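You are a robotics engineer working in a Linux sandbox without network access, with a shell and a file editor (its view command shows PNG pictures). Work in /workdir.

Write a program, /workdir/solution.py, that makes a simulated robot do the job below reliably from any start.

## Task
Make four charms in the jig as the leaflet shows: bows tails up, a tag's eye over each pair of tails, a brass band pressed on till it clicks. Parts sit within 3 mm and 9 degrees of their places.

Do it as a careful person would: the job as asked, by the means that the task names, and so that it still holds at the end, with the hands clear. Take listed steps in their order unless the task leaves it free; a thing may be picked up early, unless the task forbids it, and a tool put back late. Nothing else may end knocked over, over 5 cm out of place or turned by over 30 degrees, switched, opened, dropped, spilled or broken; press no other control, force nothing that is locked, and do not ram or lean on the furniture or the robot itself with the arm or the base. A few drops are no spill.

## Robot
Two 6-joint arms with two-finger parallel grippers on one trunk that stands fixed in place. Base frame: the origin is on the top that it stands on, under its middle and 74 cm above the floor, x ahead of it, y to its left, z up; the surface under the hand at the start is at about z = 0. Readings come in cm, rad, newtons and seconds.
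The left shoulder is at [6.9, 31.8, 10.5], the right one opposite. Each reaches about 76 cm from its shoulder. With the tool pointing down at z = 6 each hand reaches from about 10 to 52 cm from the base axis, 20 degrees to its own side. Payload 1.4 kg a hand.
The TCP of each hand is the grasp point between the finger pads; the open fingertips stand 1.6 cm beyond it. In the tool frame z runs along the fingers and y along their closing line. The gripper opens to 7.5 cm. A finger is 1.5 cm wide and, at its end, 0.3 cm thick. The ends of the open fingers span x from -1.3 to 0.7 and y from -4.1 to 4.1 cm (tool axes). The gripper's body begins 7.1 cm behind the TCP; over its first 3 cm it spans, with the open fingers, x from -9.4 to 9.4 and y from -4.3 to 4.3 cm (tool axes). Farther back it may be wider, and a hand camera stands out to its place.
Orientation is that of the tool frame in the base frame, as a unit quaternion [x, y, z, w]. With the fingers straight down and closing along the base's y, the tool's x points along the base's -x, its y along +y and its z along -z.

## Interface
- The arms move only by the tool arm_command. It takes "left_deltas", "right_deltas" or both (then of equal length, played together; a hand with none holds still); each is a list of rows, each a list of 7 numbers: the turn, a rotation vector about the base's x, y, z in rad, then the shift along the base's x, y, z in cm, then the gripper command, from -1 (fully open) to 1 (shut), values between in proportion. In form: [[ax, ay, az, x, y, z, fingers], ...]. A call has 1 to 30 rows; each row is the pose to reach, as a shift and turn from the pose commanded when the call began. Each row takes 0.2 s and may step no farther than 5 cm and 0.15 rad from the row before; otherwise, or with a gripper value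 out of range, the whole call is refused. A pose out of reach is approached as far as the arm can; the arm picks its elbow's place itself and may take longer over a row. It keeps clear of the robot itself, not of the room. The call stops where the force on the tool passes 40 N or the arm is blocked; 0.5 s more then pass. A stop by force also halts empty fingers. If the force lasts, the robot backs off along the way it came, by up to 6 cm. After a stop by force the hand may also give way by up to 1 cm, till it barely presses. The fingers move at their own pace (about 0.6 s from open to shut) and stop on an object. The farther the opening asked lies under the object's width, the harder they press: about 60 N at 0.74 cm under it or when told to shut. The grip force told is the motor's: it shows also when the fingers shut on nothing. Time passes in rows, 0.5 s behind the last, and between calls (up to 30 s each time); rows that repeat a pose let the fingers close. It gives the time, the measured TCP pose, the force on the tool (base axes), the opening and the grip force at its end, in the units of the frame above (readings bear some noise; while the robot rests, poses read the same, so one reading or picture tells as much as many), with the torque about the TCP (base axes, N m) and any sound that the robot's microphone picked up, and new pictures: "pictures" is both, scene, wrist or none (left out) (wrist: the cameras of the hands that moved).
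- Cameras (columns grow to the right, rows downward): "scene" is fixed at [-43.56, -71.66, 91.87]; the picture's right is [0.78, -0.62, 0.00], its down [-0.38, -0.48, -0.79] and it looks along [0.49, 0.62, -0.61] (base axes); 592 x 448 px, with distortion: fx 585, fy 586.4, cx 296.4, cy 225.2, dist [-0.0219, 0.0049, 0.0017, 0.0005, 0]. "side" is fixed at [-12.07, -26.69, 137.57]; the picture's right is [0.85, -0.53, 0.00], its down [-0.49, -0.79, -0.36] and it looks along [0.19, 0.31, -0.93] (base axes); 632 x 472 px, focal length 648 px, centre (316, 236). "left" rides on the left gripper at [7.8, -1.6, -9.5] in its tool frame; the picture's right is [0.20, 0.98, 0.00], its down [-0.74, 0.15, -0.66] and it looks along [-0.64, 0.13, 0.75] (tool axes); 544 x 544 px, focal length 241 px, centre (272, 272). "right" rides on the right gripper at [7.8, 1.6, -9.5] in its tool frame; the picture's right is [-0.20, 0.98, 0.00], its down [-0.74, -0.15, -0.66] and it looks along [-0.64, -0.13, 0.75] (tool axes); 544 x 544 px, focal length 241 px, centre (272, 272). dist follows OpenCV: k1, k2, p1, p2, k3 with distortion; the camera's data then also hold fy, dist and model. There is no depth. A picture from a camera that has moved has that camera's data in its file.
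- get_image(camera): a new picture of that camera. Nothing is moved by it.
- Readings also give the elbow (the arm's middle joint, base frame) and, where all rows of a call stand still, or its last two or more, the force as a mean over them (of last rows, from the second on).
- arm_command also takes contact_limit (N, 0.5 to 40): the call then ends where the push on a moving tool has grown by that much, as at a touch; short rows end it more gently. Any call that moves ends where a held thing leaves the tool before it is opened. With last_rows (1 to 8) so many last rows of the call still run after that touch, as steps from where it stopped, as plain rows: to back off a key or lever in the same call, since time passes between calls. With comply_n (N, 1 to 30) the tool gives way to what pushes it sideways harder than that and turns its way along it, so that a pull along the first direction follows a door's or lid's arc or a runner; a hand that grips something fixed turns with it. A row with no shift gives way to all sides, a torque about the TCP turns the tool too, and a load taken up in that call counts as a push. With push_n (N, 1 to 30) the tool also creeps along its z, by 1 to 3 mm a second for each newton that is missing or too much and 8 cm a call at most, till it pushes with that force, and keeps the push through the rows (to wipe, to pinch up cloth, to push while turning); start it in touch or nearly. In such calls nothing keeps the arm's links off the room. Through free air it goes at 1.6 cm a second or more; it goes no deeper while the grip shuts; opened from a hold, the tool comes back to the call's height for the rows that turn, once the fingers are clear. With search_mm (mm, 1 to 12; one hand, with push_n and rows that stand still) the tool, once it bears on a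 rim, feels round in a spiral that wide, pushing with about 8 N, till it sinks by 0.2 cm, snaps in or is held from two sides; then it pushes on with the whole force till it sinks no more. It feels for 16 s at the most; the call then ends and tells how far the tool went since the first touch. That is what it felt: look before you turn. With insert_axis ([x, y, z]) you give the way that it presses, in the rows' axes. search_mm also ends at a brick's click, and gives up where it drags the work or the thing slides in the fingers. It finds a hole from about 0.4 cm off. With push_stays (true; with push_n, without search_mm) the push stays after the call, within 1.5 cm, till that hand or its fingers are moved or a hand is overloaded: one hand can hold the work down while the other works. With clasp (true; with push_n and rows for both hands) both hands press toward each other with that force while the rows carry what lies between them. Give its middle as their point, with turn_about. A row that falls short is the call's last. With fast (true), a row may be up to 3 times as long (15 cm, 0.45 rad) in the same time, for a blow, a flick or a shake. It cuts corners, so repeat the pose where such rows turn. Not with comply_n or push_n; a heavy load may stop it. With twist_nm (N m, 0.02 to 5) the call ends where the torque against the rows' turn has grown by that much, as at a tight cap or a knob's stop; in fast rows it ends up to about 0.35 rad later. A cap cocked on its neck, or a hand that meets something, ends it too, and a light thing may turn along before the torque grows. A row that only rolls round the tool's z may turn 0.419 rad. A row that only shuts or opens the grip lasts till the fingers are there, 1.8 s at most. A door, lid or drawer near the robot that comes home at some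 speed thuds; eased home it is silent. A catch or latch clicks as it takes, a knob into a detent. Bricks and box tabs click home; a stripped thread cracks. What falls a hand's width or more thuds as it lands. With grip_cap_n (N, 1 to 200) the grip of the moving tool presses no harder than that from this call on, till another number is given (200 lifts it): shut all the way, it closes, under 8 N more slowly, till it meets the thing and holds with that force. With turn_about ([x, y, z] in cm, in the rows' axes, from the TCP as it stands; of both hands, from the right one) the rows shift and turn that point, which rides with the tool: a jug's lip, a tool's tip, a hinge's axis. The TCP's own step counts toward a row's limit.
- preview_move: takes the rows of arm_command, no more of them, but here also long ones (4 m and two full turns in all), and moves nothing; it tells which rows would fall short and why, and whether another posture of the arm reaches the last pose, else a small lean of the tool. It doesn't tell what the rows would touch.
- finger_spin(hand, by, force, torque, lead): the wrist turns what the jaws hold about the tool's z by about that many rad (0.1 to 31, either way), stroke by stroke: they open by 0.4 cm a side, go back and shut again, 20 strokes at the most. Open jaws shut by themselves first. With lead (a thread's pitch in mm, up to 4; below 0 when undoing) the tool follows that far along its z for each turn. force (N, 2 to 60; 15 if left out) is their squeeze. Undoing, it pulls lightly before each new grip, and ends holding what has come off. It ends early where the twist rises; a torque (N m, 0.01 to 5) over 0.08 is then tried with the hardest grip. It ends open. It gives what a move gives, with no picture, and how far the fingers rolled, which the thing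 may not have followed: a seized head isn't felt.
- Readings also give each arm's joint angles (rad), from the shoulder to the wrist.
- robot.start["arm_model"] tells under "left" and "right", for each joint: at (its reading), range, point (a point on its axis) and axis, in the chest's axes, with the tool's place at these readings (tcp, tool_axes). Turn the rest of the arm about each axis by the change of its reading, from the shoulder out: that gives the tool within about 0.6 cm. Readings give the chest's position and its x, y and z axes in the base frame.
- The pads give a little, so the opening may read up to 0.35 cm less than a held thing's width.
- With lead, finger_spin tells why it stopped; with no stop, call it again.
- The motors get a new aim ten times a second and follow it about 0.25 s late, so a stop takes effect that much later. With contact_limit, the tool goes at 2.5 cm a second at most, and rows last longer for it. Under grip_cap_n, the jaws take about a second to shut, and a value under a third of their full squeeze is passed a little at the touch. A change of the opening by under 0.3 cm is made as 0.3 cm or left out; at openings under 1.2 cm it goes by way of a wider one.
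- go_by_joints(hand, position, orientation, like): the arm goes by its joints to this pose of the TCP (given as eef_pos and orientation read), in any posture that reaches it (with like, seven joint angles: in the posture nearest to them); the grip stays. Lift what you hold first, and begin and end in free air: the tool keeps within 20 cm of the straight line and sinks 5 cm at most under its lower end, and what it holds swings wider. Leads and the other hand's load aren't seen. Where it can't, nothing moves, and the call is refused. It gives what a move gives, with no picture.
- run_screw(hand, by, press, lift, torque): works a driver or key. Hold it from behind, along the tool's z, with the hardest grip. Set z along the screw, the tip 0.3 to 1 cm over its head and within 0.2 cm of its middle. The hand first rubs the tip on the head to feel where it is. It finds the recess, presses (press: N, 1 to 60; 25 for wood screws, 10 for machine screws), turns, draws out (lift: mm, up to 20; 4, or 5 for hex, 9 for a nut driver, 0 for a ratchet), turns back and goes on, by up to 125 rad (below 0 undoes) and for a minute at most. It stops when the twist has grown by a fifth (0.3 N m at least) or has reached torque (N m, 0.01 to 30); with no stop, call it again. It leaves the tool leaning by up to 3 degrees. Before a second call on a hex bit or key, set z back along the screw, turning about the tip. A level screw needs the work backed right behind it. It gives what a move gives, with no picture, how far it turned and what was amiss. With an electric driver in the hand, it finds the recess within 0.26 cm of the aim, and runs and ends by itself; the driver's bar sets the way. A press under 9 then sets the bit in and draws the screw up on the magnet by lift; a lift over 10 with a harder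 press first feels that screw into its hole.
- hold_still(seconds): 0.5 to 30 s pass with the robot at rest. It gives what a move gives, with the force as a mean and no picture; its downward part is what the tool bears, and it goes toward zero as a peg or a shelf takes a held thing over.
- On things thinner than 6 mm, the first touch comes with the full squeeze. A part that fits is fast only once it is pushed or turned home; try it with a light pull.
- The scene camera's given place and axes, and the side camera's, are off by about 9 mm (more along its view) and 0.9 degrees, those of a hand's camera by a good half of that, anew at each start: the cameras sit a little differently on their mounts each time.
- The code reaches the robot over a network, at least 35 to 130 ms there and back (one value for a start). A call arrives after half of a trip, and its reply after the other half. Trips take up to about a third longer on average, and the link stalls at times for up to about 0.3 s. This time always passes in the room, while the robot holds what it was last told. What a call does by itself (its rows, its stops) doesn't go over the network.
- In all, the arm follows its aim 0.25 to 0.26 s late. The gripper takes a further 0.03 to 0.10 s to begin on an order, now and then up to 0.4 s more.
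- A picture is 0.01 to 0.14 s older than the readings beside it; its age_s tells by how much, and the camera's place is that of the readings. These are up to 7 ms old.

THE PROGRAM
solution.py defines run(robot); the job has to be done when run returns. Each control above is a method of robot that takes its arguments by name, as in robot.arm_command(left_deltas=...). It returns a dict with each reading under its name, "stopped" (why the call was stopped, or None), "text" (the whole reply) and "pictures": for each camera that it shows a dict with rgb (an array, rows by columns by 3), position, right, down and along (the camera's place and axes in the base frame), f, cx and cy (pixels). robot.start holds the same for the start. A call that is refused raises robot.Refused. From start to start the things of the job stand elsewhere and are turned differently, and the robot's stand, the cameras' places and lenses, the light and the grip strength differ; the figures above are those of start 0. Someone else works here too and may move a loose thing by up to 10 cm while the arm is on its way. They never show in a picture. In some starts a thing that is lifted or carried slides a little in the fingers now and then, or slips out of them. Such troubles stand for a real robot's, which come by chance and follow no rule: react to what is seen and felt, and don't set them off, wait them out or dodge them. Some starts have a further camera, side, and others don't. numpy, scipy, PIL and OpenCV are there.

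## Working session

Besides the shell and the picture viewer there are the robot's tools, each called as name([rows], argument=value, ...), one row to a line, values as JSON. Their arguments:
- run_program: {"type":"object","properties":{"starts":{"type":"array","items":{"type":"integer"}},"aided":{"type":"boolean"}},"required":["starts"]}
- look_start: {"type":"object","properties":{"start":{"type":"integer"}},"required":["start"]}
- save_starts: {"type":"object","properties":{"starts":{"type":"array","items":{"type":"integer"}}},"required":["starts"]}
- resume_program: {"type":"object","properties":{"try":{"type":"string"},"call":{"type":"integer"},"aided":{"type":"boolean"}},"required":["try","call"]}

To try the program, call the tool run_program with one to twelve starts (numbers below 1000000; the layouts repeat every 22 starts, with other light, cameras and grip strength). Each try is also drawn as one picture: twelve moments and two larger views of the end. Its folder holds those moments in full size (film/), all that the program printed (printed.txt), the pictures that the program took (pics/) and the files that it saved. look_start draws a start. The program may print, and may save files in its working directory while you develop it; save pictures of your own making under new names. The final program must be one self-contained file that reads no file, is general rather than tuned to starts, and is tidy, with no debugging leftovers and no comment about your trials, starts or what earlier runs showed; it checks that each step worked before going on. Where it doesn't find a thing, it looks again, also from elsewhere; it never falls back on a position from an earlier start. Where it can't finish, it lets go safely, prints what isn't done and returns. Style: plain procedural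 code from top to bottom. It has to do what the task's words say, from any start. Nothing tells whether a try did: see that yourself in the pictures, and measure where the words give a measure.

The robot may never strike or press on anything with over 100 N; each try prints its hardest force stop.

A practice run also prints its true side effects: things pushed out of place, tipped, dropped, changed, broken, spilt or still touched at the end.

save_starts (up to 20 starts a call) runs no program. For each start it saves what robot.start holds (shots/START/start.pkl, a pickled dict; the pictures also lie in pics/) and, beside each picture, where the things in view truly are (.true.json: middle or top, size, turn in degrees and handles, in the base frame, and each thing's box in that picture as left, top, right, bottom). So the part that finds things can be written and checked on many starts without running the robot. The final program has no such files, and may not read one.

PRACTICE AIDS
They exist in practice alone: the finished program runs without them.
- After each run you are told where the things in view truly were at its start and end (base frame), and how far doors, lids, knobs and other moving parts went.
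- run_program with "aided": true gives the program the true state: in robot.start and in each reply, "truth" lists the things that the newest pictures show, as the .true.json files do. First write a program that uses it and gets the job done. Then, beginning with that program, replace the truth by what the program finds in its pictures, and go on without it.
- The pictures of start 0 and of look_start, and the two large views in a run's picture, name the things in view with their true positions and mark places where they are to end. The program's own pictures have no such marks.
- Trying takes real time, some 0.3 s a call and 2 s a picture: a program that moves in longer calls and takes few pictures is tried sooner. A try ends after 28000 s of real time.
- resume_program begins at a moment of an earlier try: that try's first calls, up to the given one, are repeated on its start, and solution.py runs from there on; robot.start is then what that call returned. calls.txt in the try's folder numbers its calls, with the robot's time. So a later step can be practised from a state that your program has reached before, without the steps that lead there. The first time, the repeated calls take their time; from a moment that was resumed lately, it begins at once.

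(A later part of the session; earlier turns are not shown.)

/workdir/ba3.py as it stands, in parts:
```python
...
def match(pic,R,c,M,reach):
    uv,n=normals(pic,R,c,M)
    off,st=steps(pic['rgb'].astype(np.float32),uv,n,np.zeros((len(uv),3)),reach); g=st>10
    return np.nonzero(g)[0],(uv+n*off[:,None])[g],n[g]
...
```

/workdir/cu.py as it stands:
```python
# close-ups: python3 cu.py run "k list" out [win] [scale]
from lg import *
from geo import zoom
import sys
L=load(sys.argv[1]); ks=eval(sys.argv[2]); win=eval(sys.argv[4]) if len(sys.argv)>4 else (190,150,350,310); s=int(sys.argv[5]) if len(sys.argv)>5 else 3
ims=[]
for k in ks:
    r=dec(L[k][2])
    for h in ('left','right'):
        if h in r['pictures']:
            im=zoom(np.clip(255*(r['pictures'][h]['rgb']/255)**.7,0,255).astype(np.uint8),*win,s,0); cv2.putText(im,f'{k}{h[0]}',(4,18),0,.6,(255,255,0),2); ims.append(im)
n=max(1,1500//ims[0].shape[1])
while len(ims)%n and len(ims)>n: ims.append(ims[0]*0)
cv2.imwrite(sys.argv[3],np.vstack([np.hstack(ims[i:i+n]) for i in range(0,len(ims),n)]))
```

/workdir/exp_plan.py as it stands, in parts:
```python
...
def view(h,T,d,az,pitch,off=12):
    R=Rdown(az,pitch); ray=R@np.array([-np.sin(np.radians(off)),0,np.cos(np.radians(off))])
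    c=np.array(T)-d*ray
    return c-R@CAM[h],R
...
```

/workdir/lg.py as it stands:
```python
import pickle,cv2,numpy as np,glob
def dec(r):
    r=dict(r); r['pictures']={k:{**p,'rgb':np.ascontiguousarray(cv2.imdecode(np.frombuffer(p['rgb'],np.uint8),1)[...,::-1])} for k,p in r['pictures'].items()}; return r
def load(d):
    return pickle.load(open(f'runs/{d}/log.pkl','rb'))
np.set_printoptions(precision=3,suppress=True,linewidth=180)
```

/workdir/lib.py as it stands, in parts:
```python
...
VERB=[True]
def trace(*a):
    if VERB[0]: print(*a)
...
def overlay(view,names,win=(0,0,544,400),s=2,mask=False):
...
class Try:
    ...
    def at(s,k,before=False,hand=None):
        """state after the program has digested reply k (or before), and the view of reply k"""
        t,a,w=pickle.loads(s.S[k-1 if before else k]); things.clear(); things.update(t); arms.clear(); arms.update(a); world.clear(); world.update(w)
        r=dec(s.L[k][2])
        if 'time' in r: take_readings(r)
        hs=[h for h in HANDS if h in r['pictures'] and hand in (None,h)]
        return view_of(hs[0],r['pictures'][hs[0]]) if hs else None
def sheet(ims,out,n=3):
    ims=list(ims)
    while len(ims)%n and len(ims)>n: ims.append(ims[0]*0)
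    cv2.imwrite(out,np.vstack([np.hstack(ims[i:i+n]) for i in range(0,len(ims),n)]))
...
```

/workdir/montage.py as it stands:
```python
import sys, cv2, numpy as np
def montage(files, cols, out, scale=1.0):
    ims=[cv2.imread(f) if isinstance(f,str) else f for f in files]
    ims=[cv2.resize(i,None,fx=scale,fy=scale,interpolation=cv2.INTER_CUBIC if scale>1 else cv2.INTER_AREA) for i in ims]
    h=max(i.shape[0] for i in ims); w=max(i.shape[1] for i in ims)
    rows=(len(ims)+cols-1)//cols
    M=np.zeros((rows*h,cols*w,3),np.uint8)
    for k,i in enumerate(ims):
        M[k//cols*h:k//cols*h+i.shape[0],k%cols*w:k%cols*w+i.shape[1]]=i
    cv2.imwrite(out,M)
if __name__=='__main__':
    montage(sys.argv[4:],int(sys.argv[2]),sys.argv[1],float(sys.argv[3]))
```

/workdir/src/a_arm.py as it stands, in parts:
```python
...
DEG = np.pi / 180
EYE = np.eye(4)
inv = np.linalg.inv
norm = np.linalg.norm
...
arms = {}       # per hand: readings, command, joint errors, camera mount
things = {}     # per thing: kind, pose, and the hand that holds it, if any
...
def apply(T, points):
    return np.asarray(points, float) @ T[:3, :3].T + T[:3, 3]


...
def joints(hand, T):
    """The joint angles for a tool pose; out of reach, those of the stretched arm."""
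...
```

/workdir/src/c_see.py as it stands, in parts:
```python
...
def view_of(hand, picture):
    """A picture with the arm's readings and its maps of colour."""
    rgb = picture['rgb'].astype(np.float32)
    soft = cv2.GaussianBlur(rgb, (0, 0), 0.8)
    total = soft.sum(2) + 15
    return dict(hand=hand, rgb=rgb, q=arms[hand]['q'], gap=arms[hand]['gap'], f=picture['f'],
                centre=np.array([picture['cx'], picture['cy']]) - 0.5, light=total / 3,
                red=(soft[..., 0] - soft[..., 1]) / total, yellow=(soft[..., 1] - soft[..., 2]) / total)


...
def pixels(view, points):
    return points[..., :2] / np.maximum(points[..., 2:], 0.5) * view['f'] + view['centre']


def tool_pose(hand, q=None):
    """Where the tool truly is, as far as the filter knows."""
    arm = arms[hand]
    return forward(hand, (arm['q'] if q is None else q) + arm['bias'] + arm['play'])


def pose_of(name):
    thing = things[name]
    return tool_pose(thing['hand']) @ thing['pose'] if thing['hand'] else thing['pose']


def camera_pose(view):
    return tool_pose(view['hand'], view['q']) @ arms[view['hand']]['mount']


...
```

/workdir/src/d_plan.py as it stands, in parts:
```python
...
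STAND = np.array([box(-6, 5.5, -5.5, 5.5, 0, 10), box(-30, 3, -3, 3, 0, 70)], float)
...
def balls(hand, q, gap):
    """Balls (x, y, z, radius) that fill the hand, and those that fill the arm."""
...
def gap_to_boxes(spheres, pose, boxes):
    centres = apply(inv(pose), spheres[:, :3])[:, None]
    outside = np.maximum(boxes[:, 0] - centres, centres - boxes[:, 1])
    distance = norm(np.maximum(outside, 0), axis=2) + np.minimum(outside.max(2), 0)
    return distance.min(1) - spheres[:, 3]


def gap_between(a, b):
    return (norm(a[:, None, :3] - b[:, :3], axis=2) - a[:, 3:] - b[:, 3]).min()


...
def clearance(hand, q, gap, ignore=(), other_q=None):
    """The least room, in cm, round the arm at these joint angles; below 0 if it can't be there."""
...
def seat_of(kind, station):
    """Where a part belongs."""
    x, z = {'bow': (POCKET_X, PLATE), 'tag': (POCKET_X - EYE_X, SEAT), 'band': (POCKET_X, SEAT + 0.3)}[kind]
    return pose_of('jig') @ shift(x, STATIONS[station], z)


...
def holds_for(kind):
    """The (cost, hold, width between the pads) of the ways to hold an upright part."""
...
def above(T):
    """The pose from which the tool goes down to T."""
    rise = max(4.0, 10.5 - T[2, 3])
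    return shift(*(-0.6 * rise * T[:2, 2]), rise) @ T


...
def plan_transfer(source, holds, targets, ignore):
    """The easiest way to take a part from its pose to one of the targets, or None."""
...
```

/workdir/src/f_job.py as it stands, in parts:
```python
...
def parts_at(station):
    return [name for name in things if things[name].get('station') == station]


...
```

View /workdir/v/a.png

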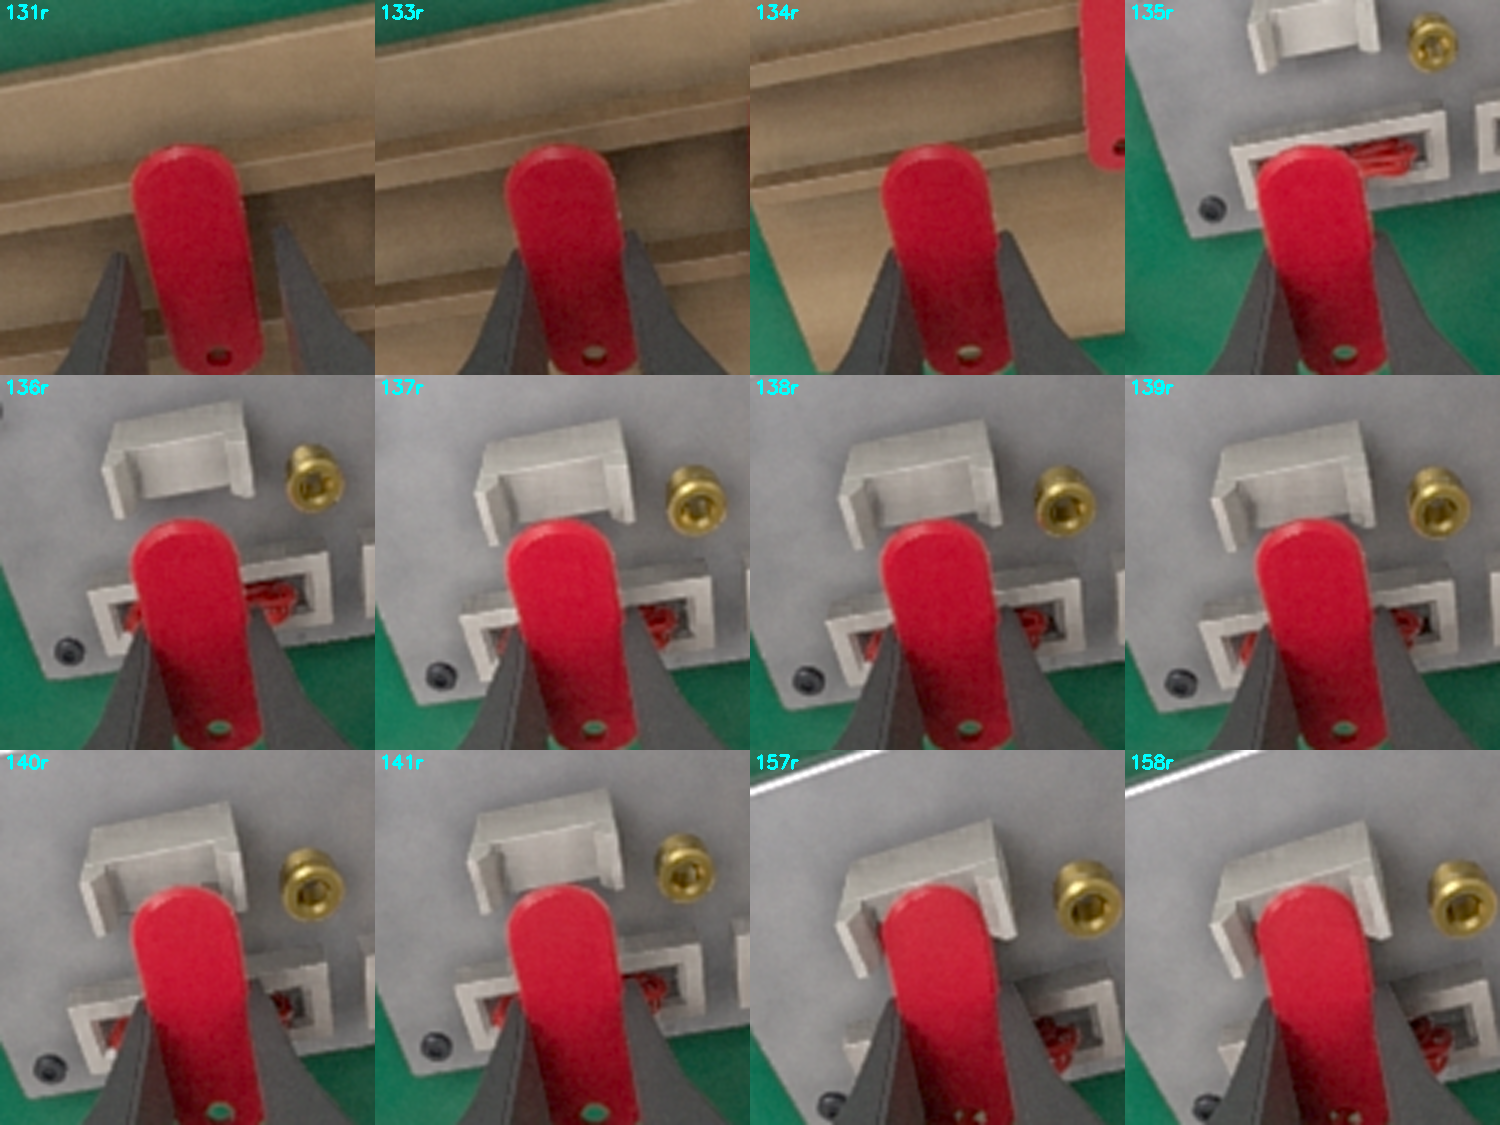

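```bash
cd /workdir && awk '($1>=18 && $1<=26) || ($1>=135 && $1<=137)' runs/012_start16/trace.txt | cut -c1-150 | head -40; echo; for f in runs/01[12]_*/trace.txt; do awk -v f=$f '$2=="align" && ($3=="jig"||$3=="holder"||$3=="rest") && $1>14 && $4>40 {n[$3]++; if ($5<0.55||$6>60) b[$3]++} END {printf "%s jig %d/%d holder %d/%d rest %d/%d\n", substr(f,6,12), b["jig"],n["jig"],b["holder"],n["holder"],b["rest"],n["rest"]}' $f; done
```

```text
18 align jig 315 0.37 8.2 [-0.008 -0.002  0.001  0.127 -0.531 -0.169] [0.002 0.004 0.001 0.009 0.009 0.019]
18 align holder 0 0.0 0.0 [0. 0. 0. 0. 0. 0.] [0.006 0.01  0.006 0.286 0.222 0.2  ]
19 align jig 242 0.3 8.4 [-0.01  -0.003  0.001  0.066 -0.5   -0.142] [0.002 0.004 0.002 0.01  0.007 0.019]
19 align holder 0 0.0 0.0 [0. 0. 0. 0. 0. 0.] [0.006 0.01  0.006 0.266 0.212 0.201]
19 miss [-0.058  0.077 -0.151] [ 1.9 -2.6  1. ] []
19 align jig 242 0.3 8.4 [-0.01  -0.003  0.001  0.066 -0.5   -0.142] [0.002 0.004 0.002 0.01  0.007 0.019]
19 align holder 0 0.0 0.0 [0. 0. 0. 0. 0. 0.] [0.006 0.01  0.006 0.266 0.212 0.201]
20 align jig 234 0.34 8.8 [-0.012 -0.005  0.003  0.073 -0.451 -0.137] [0.002 0.004 0.001 0.01  0.006 0.019]
20 align holder 0 0.0 0.0 [0. 0. 0. 0. 0. 0.] [0.006 0.01  0.006 0.262 0.21  0.201]
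20 miss [ 0.022  0.049 -0.027] [ 1.6 -1.7 -0.1] []
21 align jig 238 0.11 2.9 [ 0.004  0.001 -0.006 -0.068 -0.01   0.04 ] [0.003 0.005 0.002 0.011 0.012 0.025]
21 align holder 0 0.0 0.0 [0. 0. 0. 0. 0. 0.] [0.006 0.01  0.006 0.26  0.21  0.201]
21 down bow 3 0.6 [ 0.003 -0.044  0.089] [ 0.7 -1.3  2.7]
22 align jig 235 0.36 8.4 [-0.01  -0.004  0.004  0.143 -0.427 -0.177] [0.002 0.004 0.001 0.009 0.006 0.018]
22 align holder 0 0.0 0.0 [0. 0. 0. 0. 0. 0.] [0.006 0.01  0.006 0.26  0.21  0.201]
22 down bow 3 0.3 [0.128 0.016 0.379] [-0.1 -0.1  4.8]
23 align jig 236 0.19 1.6 [-0.007 -0.004 -0.003  0.081 -0.218  0.27 ] [0.003 0.004 0.001 0.011 0.012 0.029]
23 align holder 0 0.0 0.0 [0. 0. 0. 0. 0. 0.] [0.006 0.01  0.006 0.26  0.21  0.2  ]
23 down bow 3 0 [-0.061 -0.1    0.663] [ 1.7 -2.1  5.9]
23 BLOCKED bow 3 0 [-0.061 -0.1    0.663] 4.336808689942018e-19 4.336808689942018e-19
25 align jig 224 0.96 14.4 [-0.004 -0.001  0.006 -0.351 -0.341 -0.215] [0.002 0.003 0.001 0.007 0.008 0.019]
25 align holder 0 0.0 0.0 [0. 0. 0. 0. 0. 0.] [0.003 0.003 0.005 0.101 0.114 0.072]
25 miss [0.281 0.501 0.069] [-4.3  6.5 -2.7] ['jig']
26 align jig 223 0.94 29.4 [-0.005 -0.002 -0.007 -0.341 -0.201  0.026] [0.002 0.002 0.001 0.007 0.007 0.016]
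26 align holder 0 0.0 0.0 [0. 0. 0. 0. 0. 0.] [0.003 0.003 0.005 0.096 0.112 0.062]
26 miss [ 0.343  0.205 -0.063] [-2.6  4.5 -1.2] ['jig']
26 align jig 224 0.94 1.4 [-0.001 -0.003  0.    -0.006 -0.006 -0.   ] [0.002 0.002 0.001 0.006 0.006 0.013]
26 align holder 0 0.0 0.0 [0. 0. 0. 0. 0. 0.] [0.003 0.003 0.004 0.093 0.108 0.056]
135 align jig 386 0.97 0.5 [-0.002  0.002 -0.002 -0.054 -0.084  0.001] [0.001 0.002 0.001 0.006 0.01  0.014]
135 align rest 0 0.0 0.0 [0. 0. 0. 0. 0. 0.] [0.003 0.003 0.003 0.08  0.027 0.059]
135 align bow 2 25 0.92 0.6 [ 0.003 -0.    -0.    -0.021 -0.003  0.001] [0.007 0.018 0.03  0.066 0.025 0.03 ]
135 result bow 2 True [0.017 0.009 0.    0.05  0.05  0.004]
135 plan bow 1 3 right 2.0261049778938607 [-0.5    0.    -0.866] 0.4
135 travel right [13.123 18.011 10.5  ] 1
136 align holder 106 0.45 4.6 [0.007 0.006 0.001 0.017 0.111 0.353] [0.002 0.003 0.002 0.015 0.007 0.011]
136 MOVED holder
136 fixture holder 0.7175055 [11.  15.5]
136 align holder 115 0.37 6.6 [ 0.007 -0.007  0.003  0.097 -0.139  0.284] [0.006 0.004 0.003 0.016 0.012 0.024]
136 TROUBLE bow 1 the bow is not where it was 1.33

011_start1/t jig 1/160 holder 0/42 rest 0/48
011_start11/ jig 1/159 holder 0/50 rest 0/87
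011_start12/ jig 0/148 holder 0/23 rest 0/77
011_start13/ jig 0/104 holder 0/74 rest 0/20
011_start2/t jig 1/176 holder 0/67 rest 7/93
011_start3/t jig 0/201 holder 0/41 rest 0/66
011_start4/t jig 0/162 holder 0/61 rest 0/47
011_start5/t jig 0/146 holder 0/78 rest 0/25
011_start6/t jig 1/165 holder 1/63 rest 0/26
011_start7/t jig 0/155 holder 0/34 rest 0/71
011_start8/t jig 3/171 holder 0/78 rest 0/40
011_start9/t jig 0/134 holder 0/87 rest 0/16
012_start0/t jig 3/191 holder 0/68 rest 0/63
012_start10/ jig 0/102 holder 0/32 rest 0/30
012_start14/ jig 3/139 holder 0/39 rest 0/22
012_start15/ jig 2/185 holder 0/22 rest 0/84
012_start16/ jig 7/91 holder 2/13 rest 0/5
012_start17/ jig 0/157 holder 0/21 rest 0/96
012_start18/ jig 0/173 holder 0/41 rest 0/98
012_start19/ jig 0/242 holder 0/47 rest 0/192
012_start20/ jig 1/175 holder 0/37 rest 0/69
012_start21/ jig 0/146 holder 0/27 rest 0/57
```

```bash
cd /workdir && cat > t8.py <<'E'
from lib import *
ims=[]
for d,k,n in (('012_start16',18,['jig']),('012_start16',136,['holder','bow 1']),('012_start15',274,['band 12']),('012_start18',117,['bow 2'])):
    T=Try(d); v=T.at(k,before=True)
    ims.append(overlay(v,n,(100,40,450,330),2))
T=Try('011_start2'); 
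import re
l=[x for x in open('runs/011_start2/trace.txt') if 'UNSEEN' in x][1].split(); v=T.at(int(l[0]),before=True); ims.append(overlay(v,[l[2]+' '+l[3]],(100,40,450,330),2))
T=Try('011_start6'); l=[x for x in open('runs/011_start6/trace.txt') if 'MOVED' in x][0].split(); v=T.at(int(l[0]),before=True); ims.append(overlay(v,['holder'],(100,40,450,330),2))
sheet(ims,'v/a.png',2)
E
python3 t8.py
```

```text
(no output)
```

View /workdir/v/a.png

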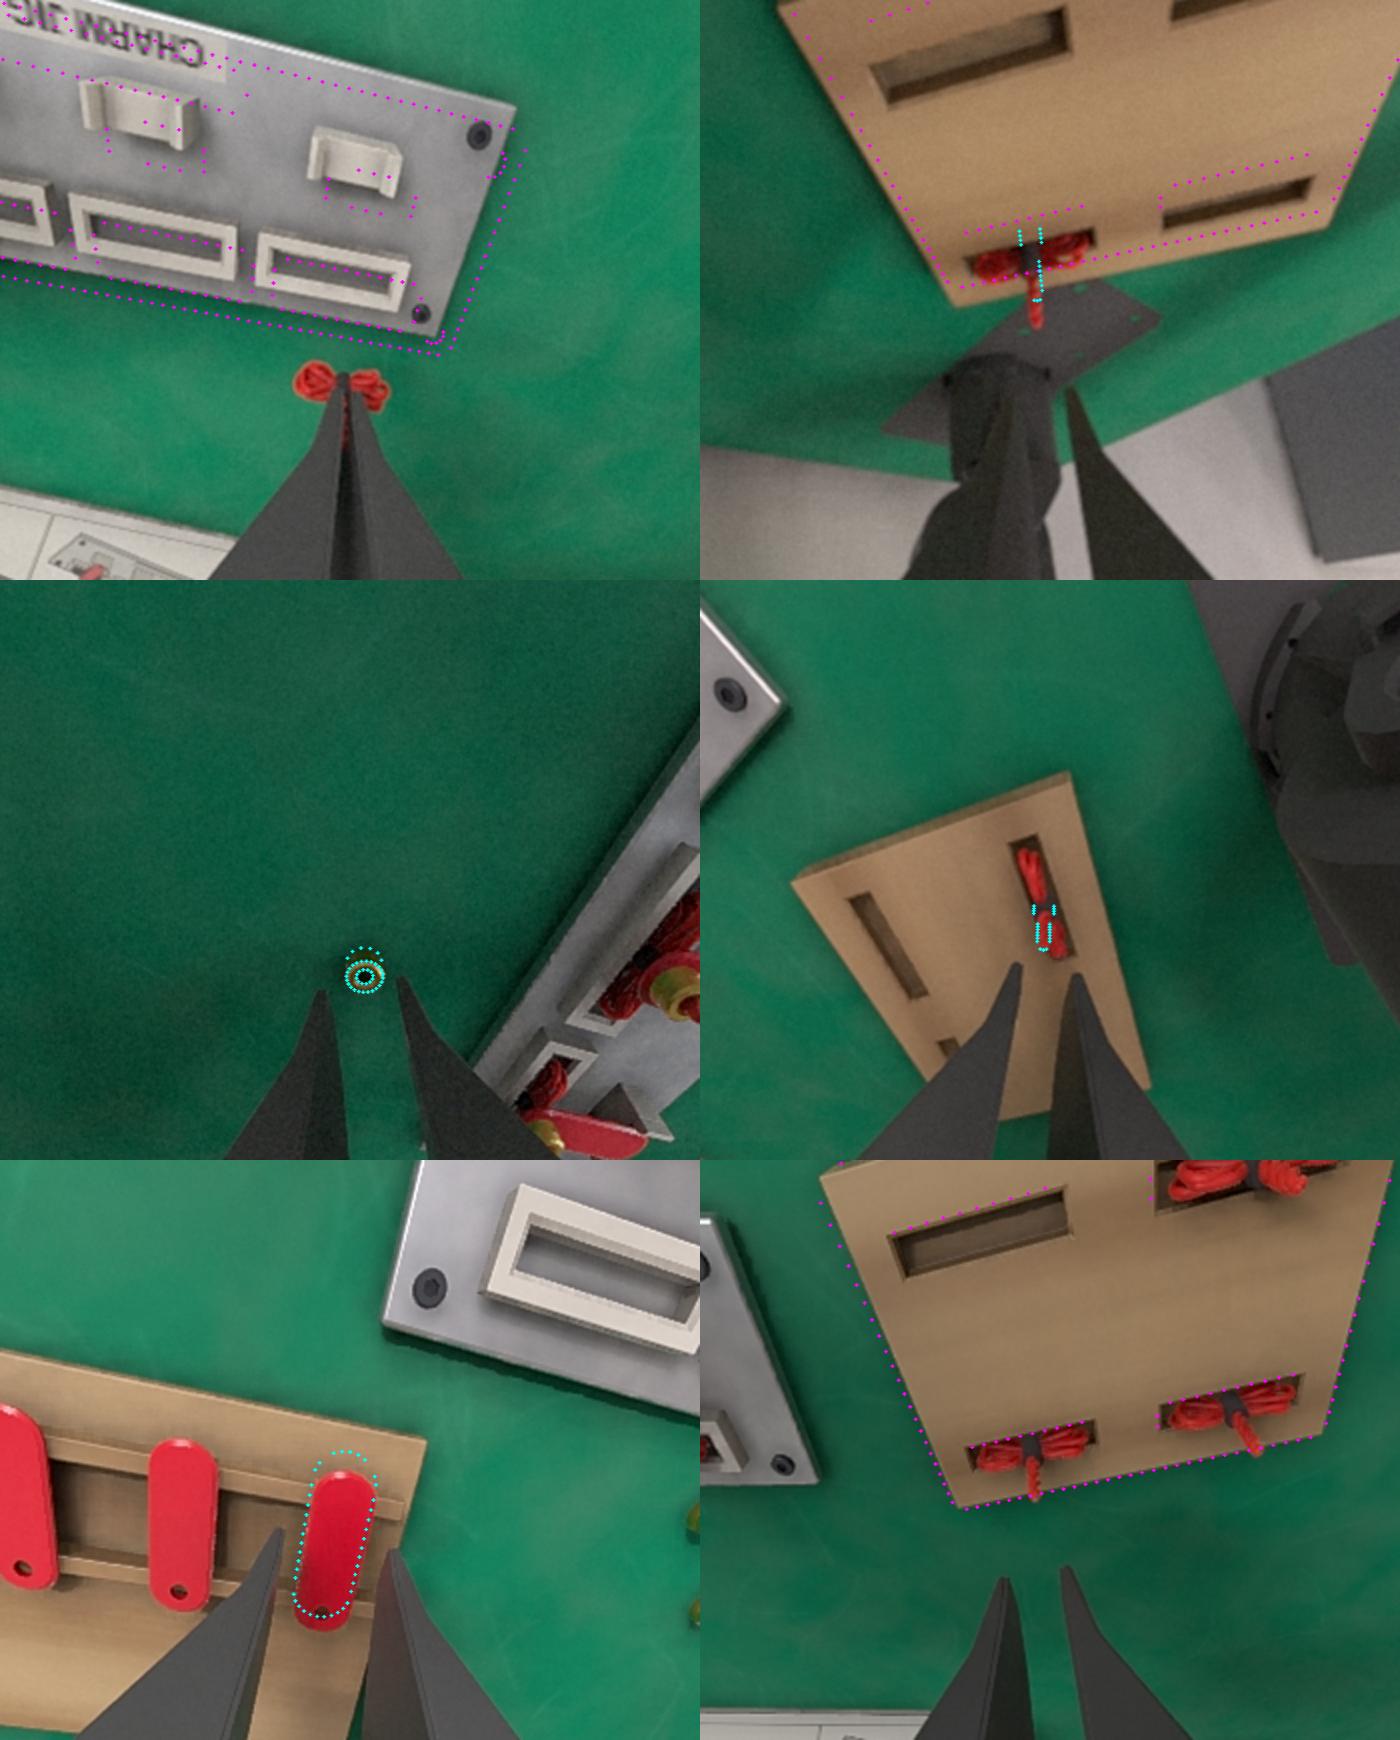

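```bash
cd /workdir && grep -E "plan band|closed band|align band 12|align band 9 " runs/012_start21/trace.txt | cut -c1-110 | head -14; python3 cu.py 012_start21 "list(range(157,166))+[213,214,215]" v/a.png "(225,150,325,275)" 3
```

```text
156 plan band 12 1 left 0.6137254137411899 [-0. -0. -1.] 1.2
158 align band 12 41 0.71 0.4 [-0.     0.    -0.    -0.178 -0.003 -0.002] [0.003 0.003 0.003 0.014 0.013 0.025
159 align band 12 41 0.61 0.1 [-0.     0.     0.     0.006 -0.008 -0.001] [0.003 0.003 0.003 0.013 0.011 0.022
160 align band 12 42 0.6 0.1 [-0.    -0.    -0.    -0.004  0.002 -0.001] [0.003 0.003 0.003 0.014 0.01  0.021]
161 align band 12 41 0.51 0.9 [-0.     0.     0.     0.015 -0.001 -0.008] [0.003 0.003 0.003 0.014 0.01  0.019
162 align band 12 41 0.49 0.8 [-0.     0.     0.     0.013  0.005 -0.006] [0.003 0.003 0.003 0.014 0.01  0.019
163 align band 12 41 0.63 1.7 [-0.     0.     0.     0.021 -0.006 -0.01 ] [0.003 0.003 0.003 0.014 0.01  0.019
164 closed band 12 1.04 [ 0.001 -0.001  0.002 -0.047 -0.075 -0.007]
216 plan band 9 1 left 2.5435043007199223 [-0.129 -0.483 -0.866] 1.2
217 align band 9 42 0.86 0.0 [ 0.001  0.    -0.    -0.031  0.016 -0.002] [0.005 0.005 0.005 0.028 0.132 0.124]
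```

View /workdir/v/a.png

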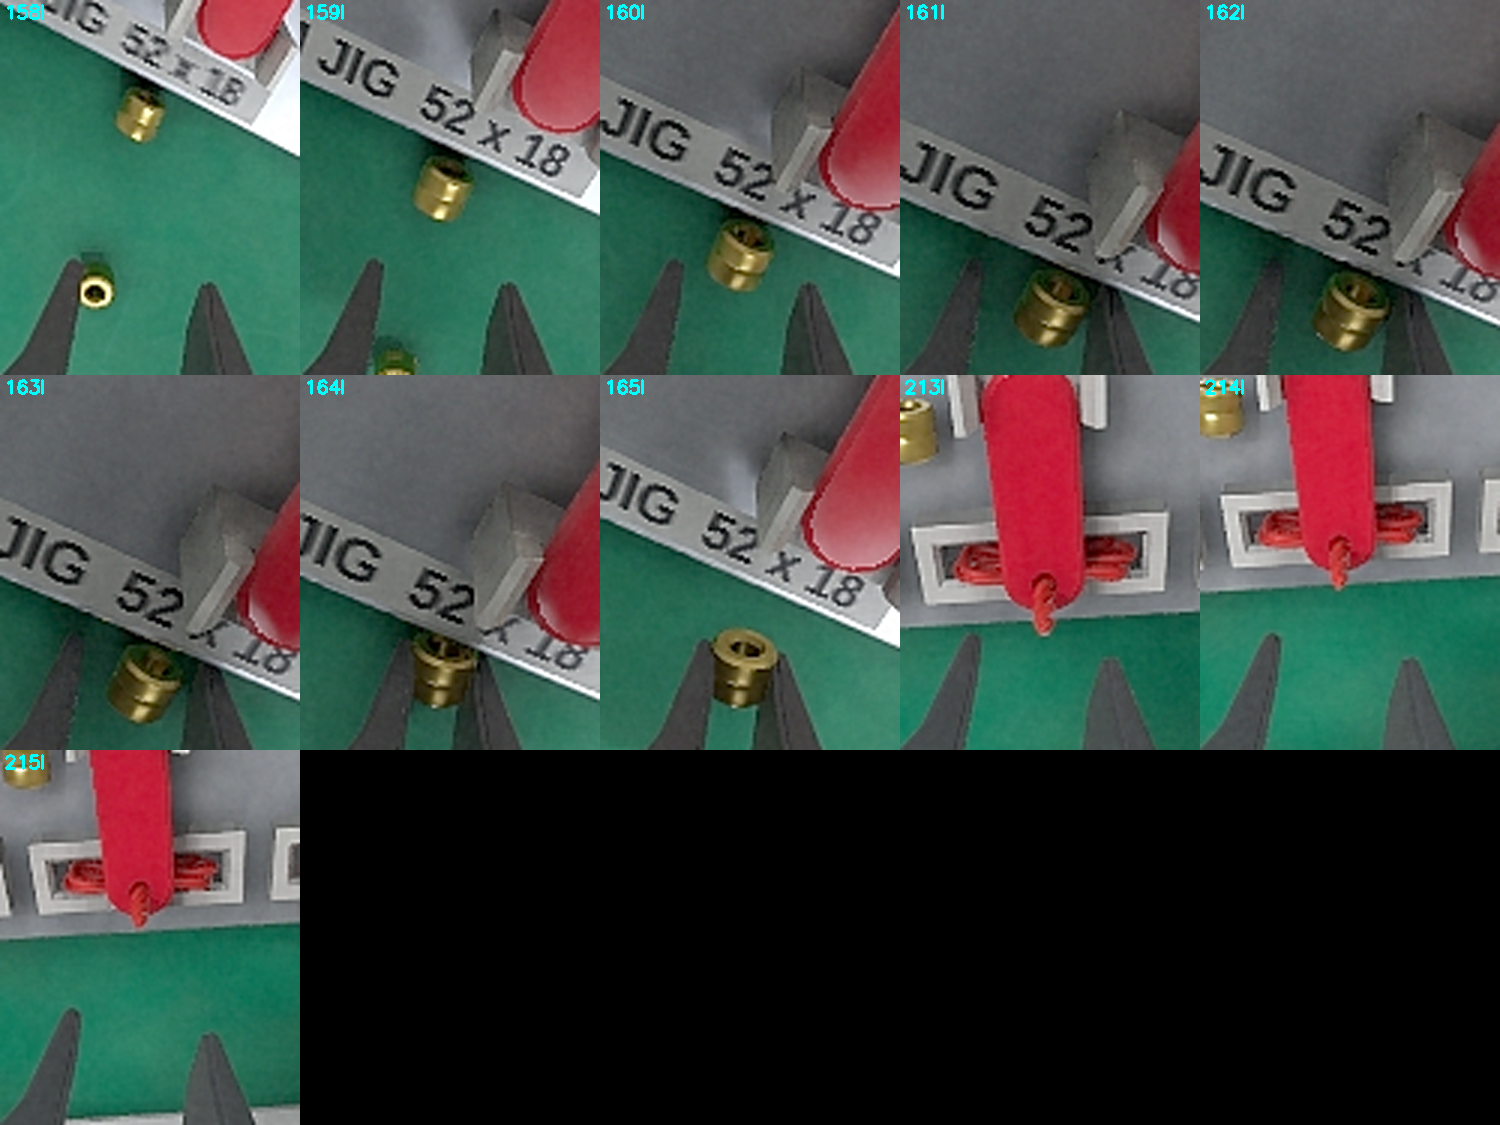

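```bash
cd /workdir && cat runs/01[12]_*/trace.txt | awk '$2=="result"{n[$3" "$5]++} END{for(k in n) print k,n[k]}' | sort; cat runs/01[12]_*/trace.txt | awk '$2=="closed"{print $3,$5}' | sort | awk '{a[$1]=a[$1]" "$2} END{for(k in a){n=split(a[k],b," "); print k,b[1],b[2],b[int(n/10)],b[int(n/2)],b[n-1],b[n]}}'; grep -h "pressed" runs/01[12]_*/trace.txt | awk '{print $3}' | sort -n | awk '{a[NR]=$1} END{print "press",NR,a[1],a[int(NR/2)],a[NR-2],a[NR-1],a[NR]}'
cat > t8.py <<'E'
from lib import *
import re
VERB[0]=False
def ring(view,name):
    X=inv(camera_pose(view))@pose_of(name)
    a=np.arange(12)*30*DEG; c=np.c_[np.cos(a),np.sin(a),0*a]
    out=[]
    for r,z in ((0.45,.97),(0.1,0.9)):
        uv=pixels(view,apply(X,c*r+[0,0,z])).astype(np.float32)
        out.append(cv2.remap(view['rgb'][...,0],uv[None,:,0],uv[None,:,1],cv2.INTER_LINEAR)[0])
    return out
res=[]
for d in sorted(_d.split('/')[1] for _d in __import__('glob').glob('runs/01[12]_*')):
    T=Try(d); lines=open(f'runs/{d}/trace.txt').read().split('\n')
    first=set()
    for l in lines:
        m=re.match(r'(\d+) align (band \d+) (\d+) ([\d.]+)',l)
        if m:
            k=int(m[1]); v=T.at(k)
            if m[2] not in things or things[m[2]]['hand'] or 'station' in things[m[2]] or v is None: continue
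            z=tool_pose(v['hand'])[2,3]
            if z<5: continue
            o,i=ring(v,m[2]); res.append((d,k,m[2],round(z),float(m[4]),round(i.mean()/np.sort(o)[2],2),round(i.mean()/np.median(o),2)))
res.sort(key=lambda r:-r[6]); print(len(res))
for r in res[:12]: print(r)
print([r for r in res if r[0]=='012_start21']); print(np.percentile([r[5] for r in res],[50,90,97]),np.percentile([r[6] for r in res],[50,90,97]))
E
python3 t8.py | sed 's/np.float32//g' | cut -c1-400; grep -B3 -A1 "TROUBLE" runs/011_start13/trace.txt | cut -c1-150 | tail -6
```

```text
band False 65
band True 1
bow False 2
bow True 83
tag True 74
tag 1.66 1.67 1.68 1.69 5.04 5.04
bow 0.19 0.19 0.2 0.21 0.29 0.29
band 1.02 1.04 1.04 1.08 1.12 1.12
press 66 10.3 20.1 26.9 28.3 29.7
145
('012_start15', 54, 'band 9', 6, 0.26, (9.64), (4.75))
('011_start5', 57, 'band 10', 6, 0.33, (5.2), (4.23))
('012_start21', 159, 'band 12', 6, 0.61, (1.69), (1.52))
('012_start21', 158, 'band 12', 10, 0.71, (1.75), (1.25))
('012_start18', 200, 'band 11', 11, 0.83, (0.82), (0.67))
('011_start2', 250, 'band 9', 7, 0.79, (0.68), (0.48))
('012_start0', 199, 'band 9', 10, 0.73, (0.49), (0.47))
('012_start18', 201, 'band 11', 7, 0.83, (0.57), (0.47))
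('011_start2', 201, 'band 11', 6, 0.79, (0.4), (0.39))
('012_start0', 200, 'band 9', 7, 0.76, (0.4), (0.37))
('012_start16', 73, 'band 10', 10, 0.69, (0.41), (0.37))
('011_start2', 56, 'band 10', 10, 0.81, (0.39), (0.36))
[('012_start21', 159, 'band 12', 6, 0.61, (1.69), (1.52)), ('012_start21', 158, 'band 12', 10, 0.71, (1.75), (1.25)), ('012_start21', 217, 'band 9', 11, 0.86, (0.14), (0.13))]
[0.22  0.37  0.775] [0.2   0.34  0.609]
163 plan tag 8 3 right 1.0166580387549309 [ 0.174  0.    -0.985] 1.8
163 travel left [12.84  48.794 16.   ] 1
164 travel right [ 10.917 -18.151  10.5  ] None
164 TROUBLE tag 8 no way leads to the tag 7.49
```

```bash
cd /workdir && cat > t8.py <<'E'
from lib import *
VERB[0]=False
T=Try('011_start13'); T.at(164)
print(arms['right']['q'],arms['right']['gap'],arms['right']['grip'])
n='tag 8'; t=[seat_of('tag',3)]
p=plan_transfer(pose_of(n),holds_for('tag'),t,[n]+parts_at(3)); print(p['hand'],p['cost'])
g=joints('right',above(pose_of(n)@p['hold'])); print(g,[clearance('right',g,gap) for gap in (2.8,7.5)])
E
python3 t8.py | cut -c1-300; sed -n 1,60p t3.py; cat replay.py | head -30
```

```text
[-1.229 -0.089  1.778  1.451  1.54   0.003] 7.49 0.25531914893617025
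right 1.0166580387549309
[ 1.075 -0.572  2.291  1.348  1.728  1.129] [np.float64(1.2433325726021351), np.float64(-0.10767218524295519)]
from lib import *
import sys,time
VERB[0]=False
for s in eval(sys.argv[1]):
    L=load(f'007_start{s}'); start_from(L)
    V=views_from(L,range(2,10))
    sh=[calibrate_mount(h,[v for v in V if v['hand']==h]) for h in HANDS]
    W=[v for v in V if (v['hand']=='left')==(v['k']<6)]
    find_jig(W); find_fixture(V,'leaflet'); find_edges_of_table(V); find_fixture(V,'holder'); find_fixture(V,'rest'); find_bands(V)
    for x, y in SLOTS: add_part('bow', pose_of('holder') @ shift(x, y, 0.8))
    for x, y in BERTHS: add_part('tag', pose_of('rest') @ shift(x, y, 1.8))
    print(s,xyy(pose_of('jig')))
    for kind in ('bow','tag','band'):
        t0=time.time(); out=[]
        for st in (0,3):
            o=[plan_transfer(pose_of(n),holds_for(kind),[seat_of(kind,st)@sp for sp in spins_for(kind)],[n]) for n in things if things[n]['kind']==kind]
            out.append(' '.join('%.1f%s%d%s'%(p['cost'],p['hand'][0],np.degrees(np.arcsin(-p['hold'][2,0])).round(),'E'*(p['width']>5)) if p else '-' for p in o))
        print('   ',kind,' | '.join(out),'%.1fs'%(time.time()-t0))
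# re-runs a try's own program (or another) against its logged replies, to get states.pkl / trace
import sys,os,pickle
from lg import *
d=sys.argv[1]; L=load(d)
src=open(f'runs/{d}/solution.py').read().split('# ---- development recorder')[0] if len(sys.argv)<3 else open(sys.argv[2]).read().split('# ---- development recorder')[0]
class R:
    class Refused(Exception): pass
    def __init__(s): s.start=dec(L[0][2]); s.k=0
    def __getattr__(s,n):
        def g(**kw): s.k+=1; return dec(L[s.k][2])
        return g
dev=open('dev.py').read(); os.makedirs('/tmp/rp',exist_ok=True); os.chdir('/tmp/rp'); G={}
exec(compile(src+dev,'prog','exec'),G); G['run'](R())
if len(sys.argv)<3: os.system(f'cp states.pkl /workdir/runs/{d}/')
```

```bash
cd /workdir && cat > t8.py <<'E'
from lib import *
T=Try('012_start21')
for k in (217,218,219,220):
    T.at(k); r=T.L[k][2]
    print(k,r['stopped'],[l[:330] for l in r['text'].split('\n') if l.strip() and not l.startswith(('left_','right_','chest','time','truth','stops so far')) and 'joints allow' not in l and 'picture' not in l.lower()],r['left_eef_pos'],r['left_contact_force'],np.round(r['left_joint angles'],2))
T.at(217,before=False); n='band 9'; print(pose_of(n)[:3,3])
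q=arms['left']['q']; oh,oa=balls('left',q,2.2); print(gap_between(oh,oa[:5]),gap_to_boxes(np.vstack([oh,oa[3:]]),EYE,STAND).min())
T.at(218); q=arms['left']['q']; oh,oa=balls('left',q,2.2); print(gap_between(oh,oa[:5]),gap_to_boxes(np.vstack([oh,oa[3:]]),EYE,STAND).min())
E
python3 t8.py | cut -c1-620; grep -B3 "MOVED" runs/011_start6/trace.txt | cut -c1-130; cat runs/01[12]_*/trace.txt | awk '$2=="align" && $1>12 && $4>40 && $5>0.75 && $6>40 && ($3=="jig"||$3=="holder"||$3=="rest")' | cut -c1-100 | head
```

```text
217 None [] [15.42, -23.23, 11.98] [0.2, 0.2, 1.6] [ 1.36  0.76  0.    0.85  0.99  1.33 -0.46]
218 None ['left hand out of reach, approached as far as the arm can: row 3 (row 3: the arm would meet the other arm; short by 0.9 cm and 0.0 rad)'] [14.46, -25.24, 9.22] [-2.2, 6.9, -2.6] [ 1.38  0.85  0.    0.81  0.93  1.33 -0.44]
219 None [] [14.45, -25.24, 9.24] [-1.2, 2.8, -0.4] [ 1.38  0.85  0.    0.81  0.93  1.33 -0.44]
220 None ['left hand out of reach, approached as far as the arm can: row 2 (row 2: the arm would meet the other arm; short by 0.7 cm and 0.0 rad)'] [14.49, -25.32, 9.73] [0.2, 3.3, -1.6] [ 1.38  0.85  0.    0.79  0.95  1.33 -0.44]
[ 14.106 -25.677   0.   ]
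33.69199364737377 4.743950572316029
35.51059544604192 3.547794098252128
75 travel right [26.369  8.357 10.5  ] 1
76 align jig 94 0.62 5.9 [-0.005  0.003 -0.006 -0.067 -0.083 -0.279] [0.002 0.003 0.002 0.026 0.028 0.028]
76 align holder 129 0.92 71.8 [ 0.012  0.001  0.001 -0.09   0.284  0.414] [0.002 0.002 0.001 0.007 0.009 0.014]
76 MOVED holder
88 align holder 123 1.0 57.6 [ 0.014  0.003  0.    -0.143  0.32   0.507] [0.002 0.002 0.002 0.014 0.
57 align jig 68 0.81 46.0 [-0.006 -0.007  0.001  0.143 -0.444  0.647] [0.003 0.003 0.001 0.009 0.028
34 align rest 104 1.0 99.3 [-0.009 -0.009  0.002  0.346 -0.044  0.347] [0.002 0.002 0.001 0.006 0.01
35 align rest 85 0.96 111.1 [-0.01  -0.008  0.002  0.369 -0.031  0.344] [0.002 0.002 0.001 0.006 0.0
76 align holder 131 0.98 47.9 [ 0.011  0.002  0.004 -0.123  0.271  0.356] [0.002 0.002 0.002 0.014 0
76 align holder 129 0.92 71.8 [ 0.012  0.001  0.001 -0.09   0.284  0.414] [0.002 0.002 0.001 0.007 0
150 align jig 75 0.85 52.0 [ 0.004 -0.02   0.001  0.183  0.274  0.489] [0.003 0.003 0.001 0.005 0.02
13 align holder 150 0.87 45.7 [ 0.013 -0.001 -0.001 -0.249  0.023  0.408] [0.002 0.003 0.001 0.007 0
270 align jig 68 0.81 42.2 [-0.008  0.004  0.     0.288  0.001  0.129] [0.002 0.003 0.002 0.034 0.00
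```

```bash
cd /workdir && cat > t8.py <<'E'
from lib import *
T=Try('012_start21')
for k in (217,218,220):
    T.at(k); a=np.vstack(balls('left',arms['left']['q'],2.2)); b=np.vstack(balls('right',arms['right']['q'],7.5))
    D=norm(a[:,None,:3]-b[:,:3],axis=2)-a[:,3:]-b[:,3]; i,j=np.unravel_index(D.argmin(),D.shape); print(D.min(),a[i],b[j],j-len(b))
E
python3 t8.py; cat runs/01[12]_*/trace.txt | tr -d '[]' | awk '$2=="down" && ($5=="0"||$5=="0.3"&&$3=="band"){print $3,$8}' | sort -k1,1 -k2,2g | awk '{a[$1]=a[$1]" "$2} END{for(k in a){n=split(a[k],b," "); s=k" "n" "b[1]" "b[int(n/2)]" |"; for(i=n-15;i<=n;i++) s=s" "b[i]; print s}}'
```

```text
3.624781138587135 [ 12.25  -22.934  23.474   2.8  ] [  6.63  -31.898  22.5     4.2  ] -8
1.6159125895153412 [ 11.309 -24.887  20.718   2.8  ] [  6.63  -31.898  22.5     4.2  ] -8
1.5099526032143515 [ 11.34  -24.926  21.227   2.8  ] [  6.63  -31.898  22.5     4.2  ] -8
tag 75 -0.144 -0.032 | 0.045 0.067 0.068 0.076 0.086 0.086 0.095 0.095 0.119 0.13 0.142 0.163 0.184 0.289 0.526 0.809
bow 88 -0.091 0.071 | 0.102 0.103 0.103 0.106 0.112 0.113 0.113 0.116 0.119 0.131 0.143 0.147 0.199 0.663 0.797 0.824
band 66 -0.191 -0.025 | 0.015 0.023 0.029 0.032 0.034 0.042 0.046 0.049 0.05 0.051 0.053 0.072 0.075 0.082 0.091 0.172
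```

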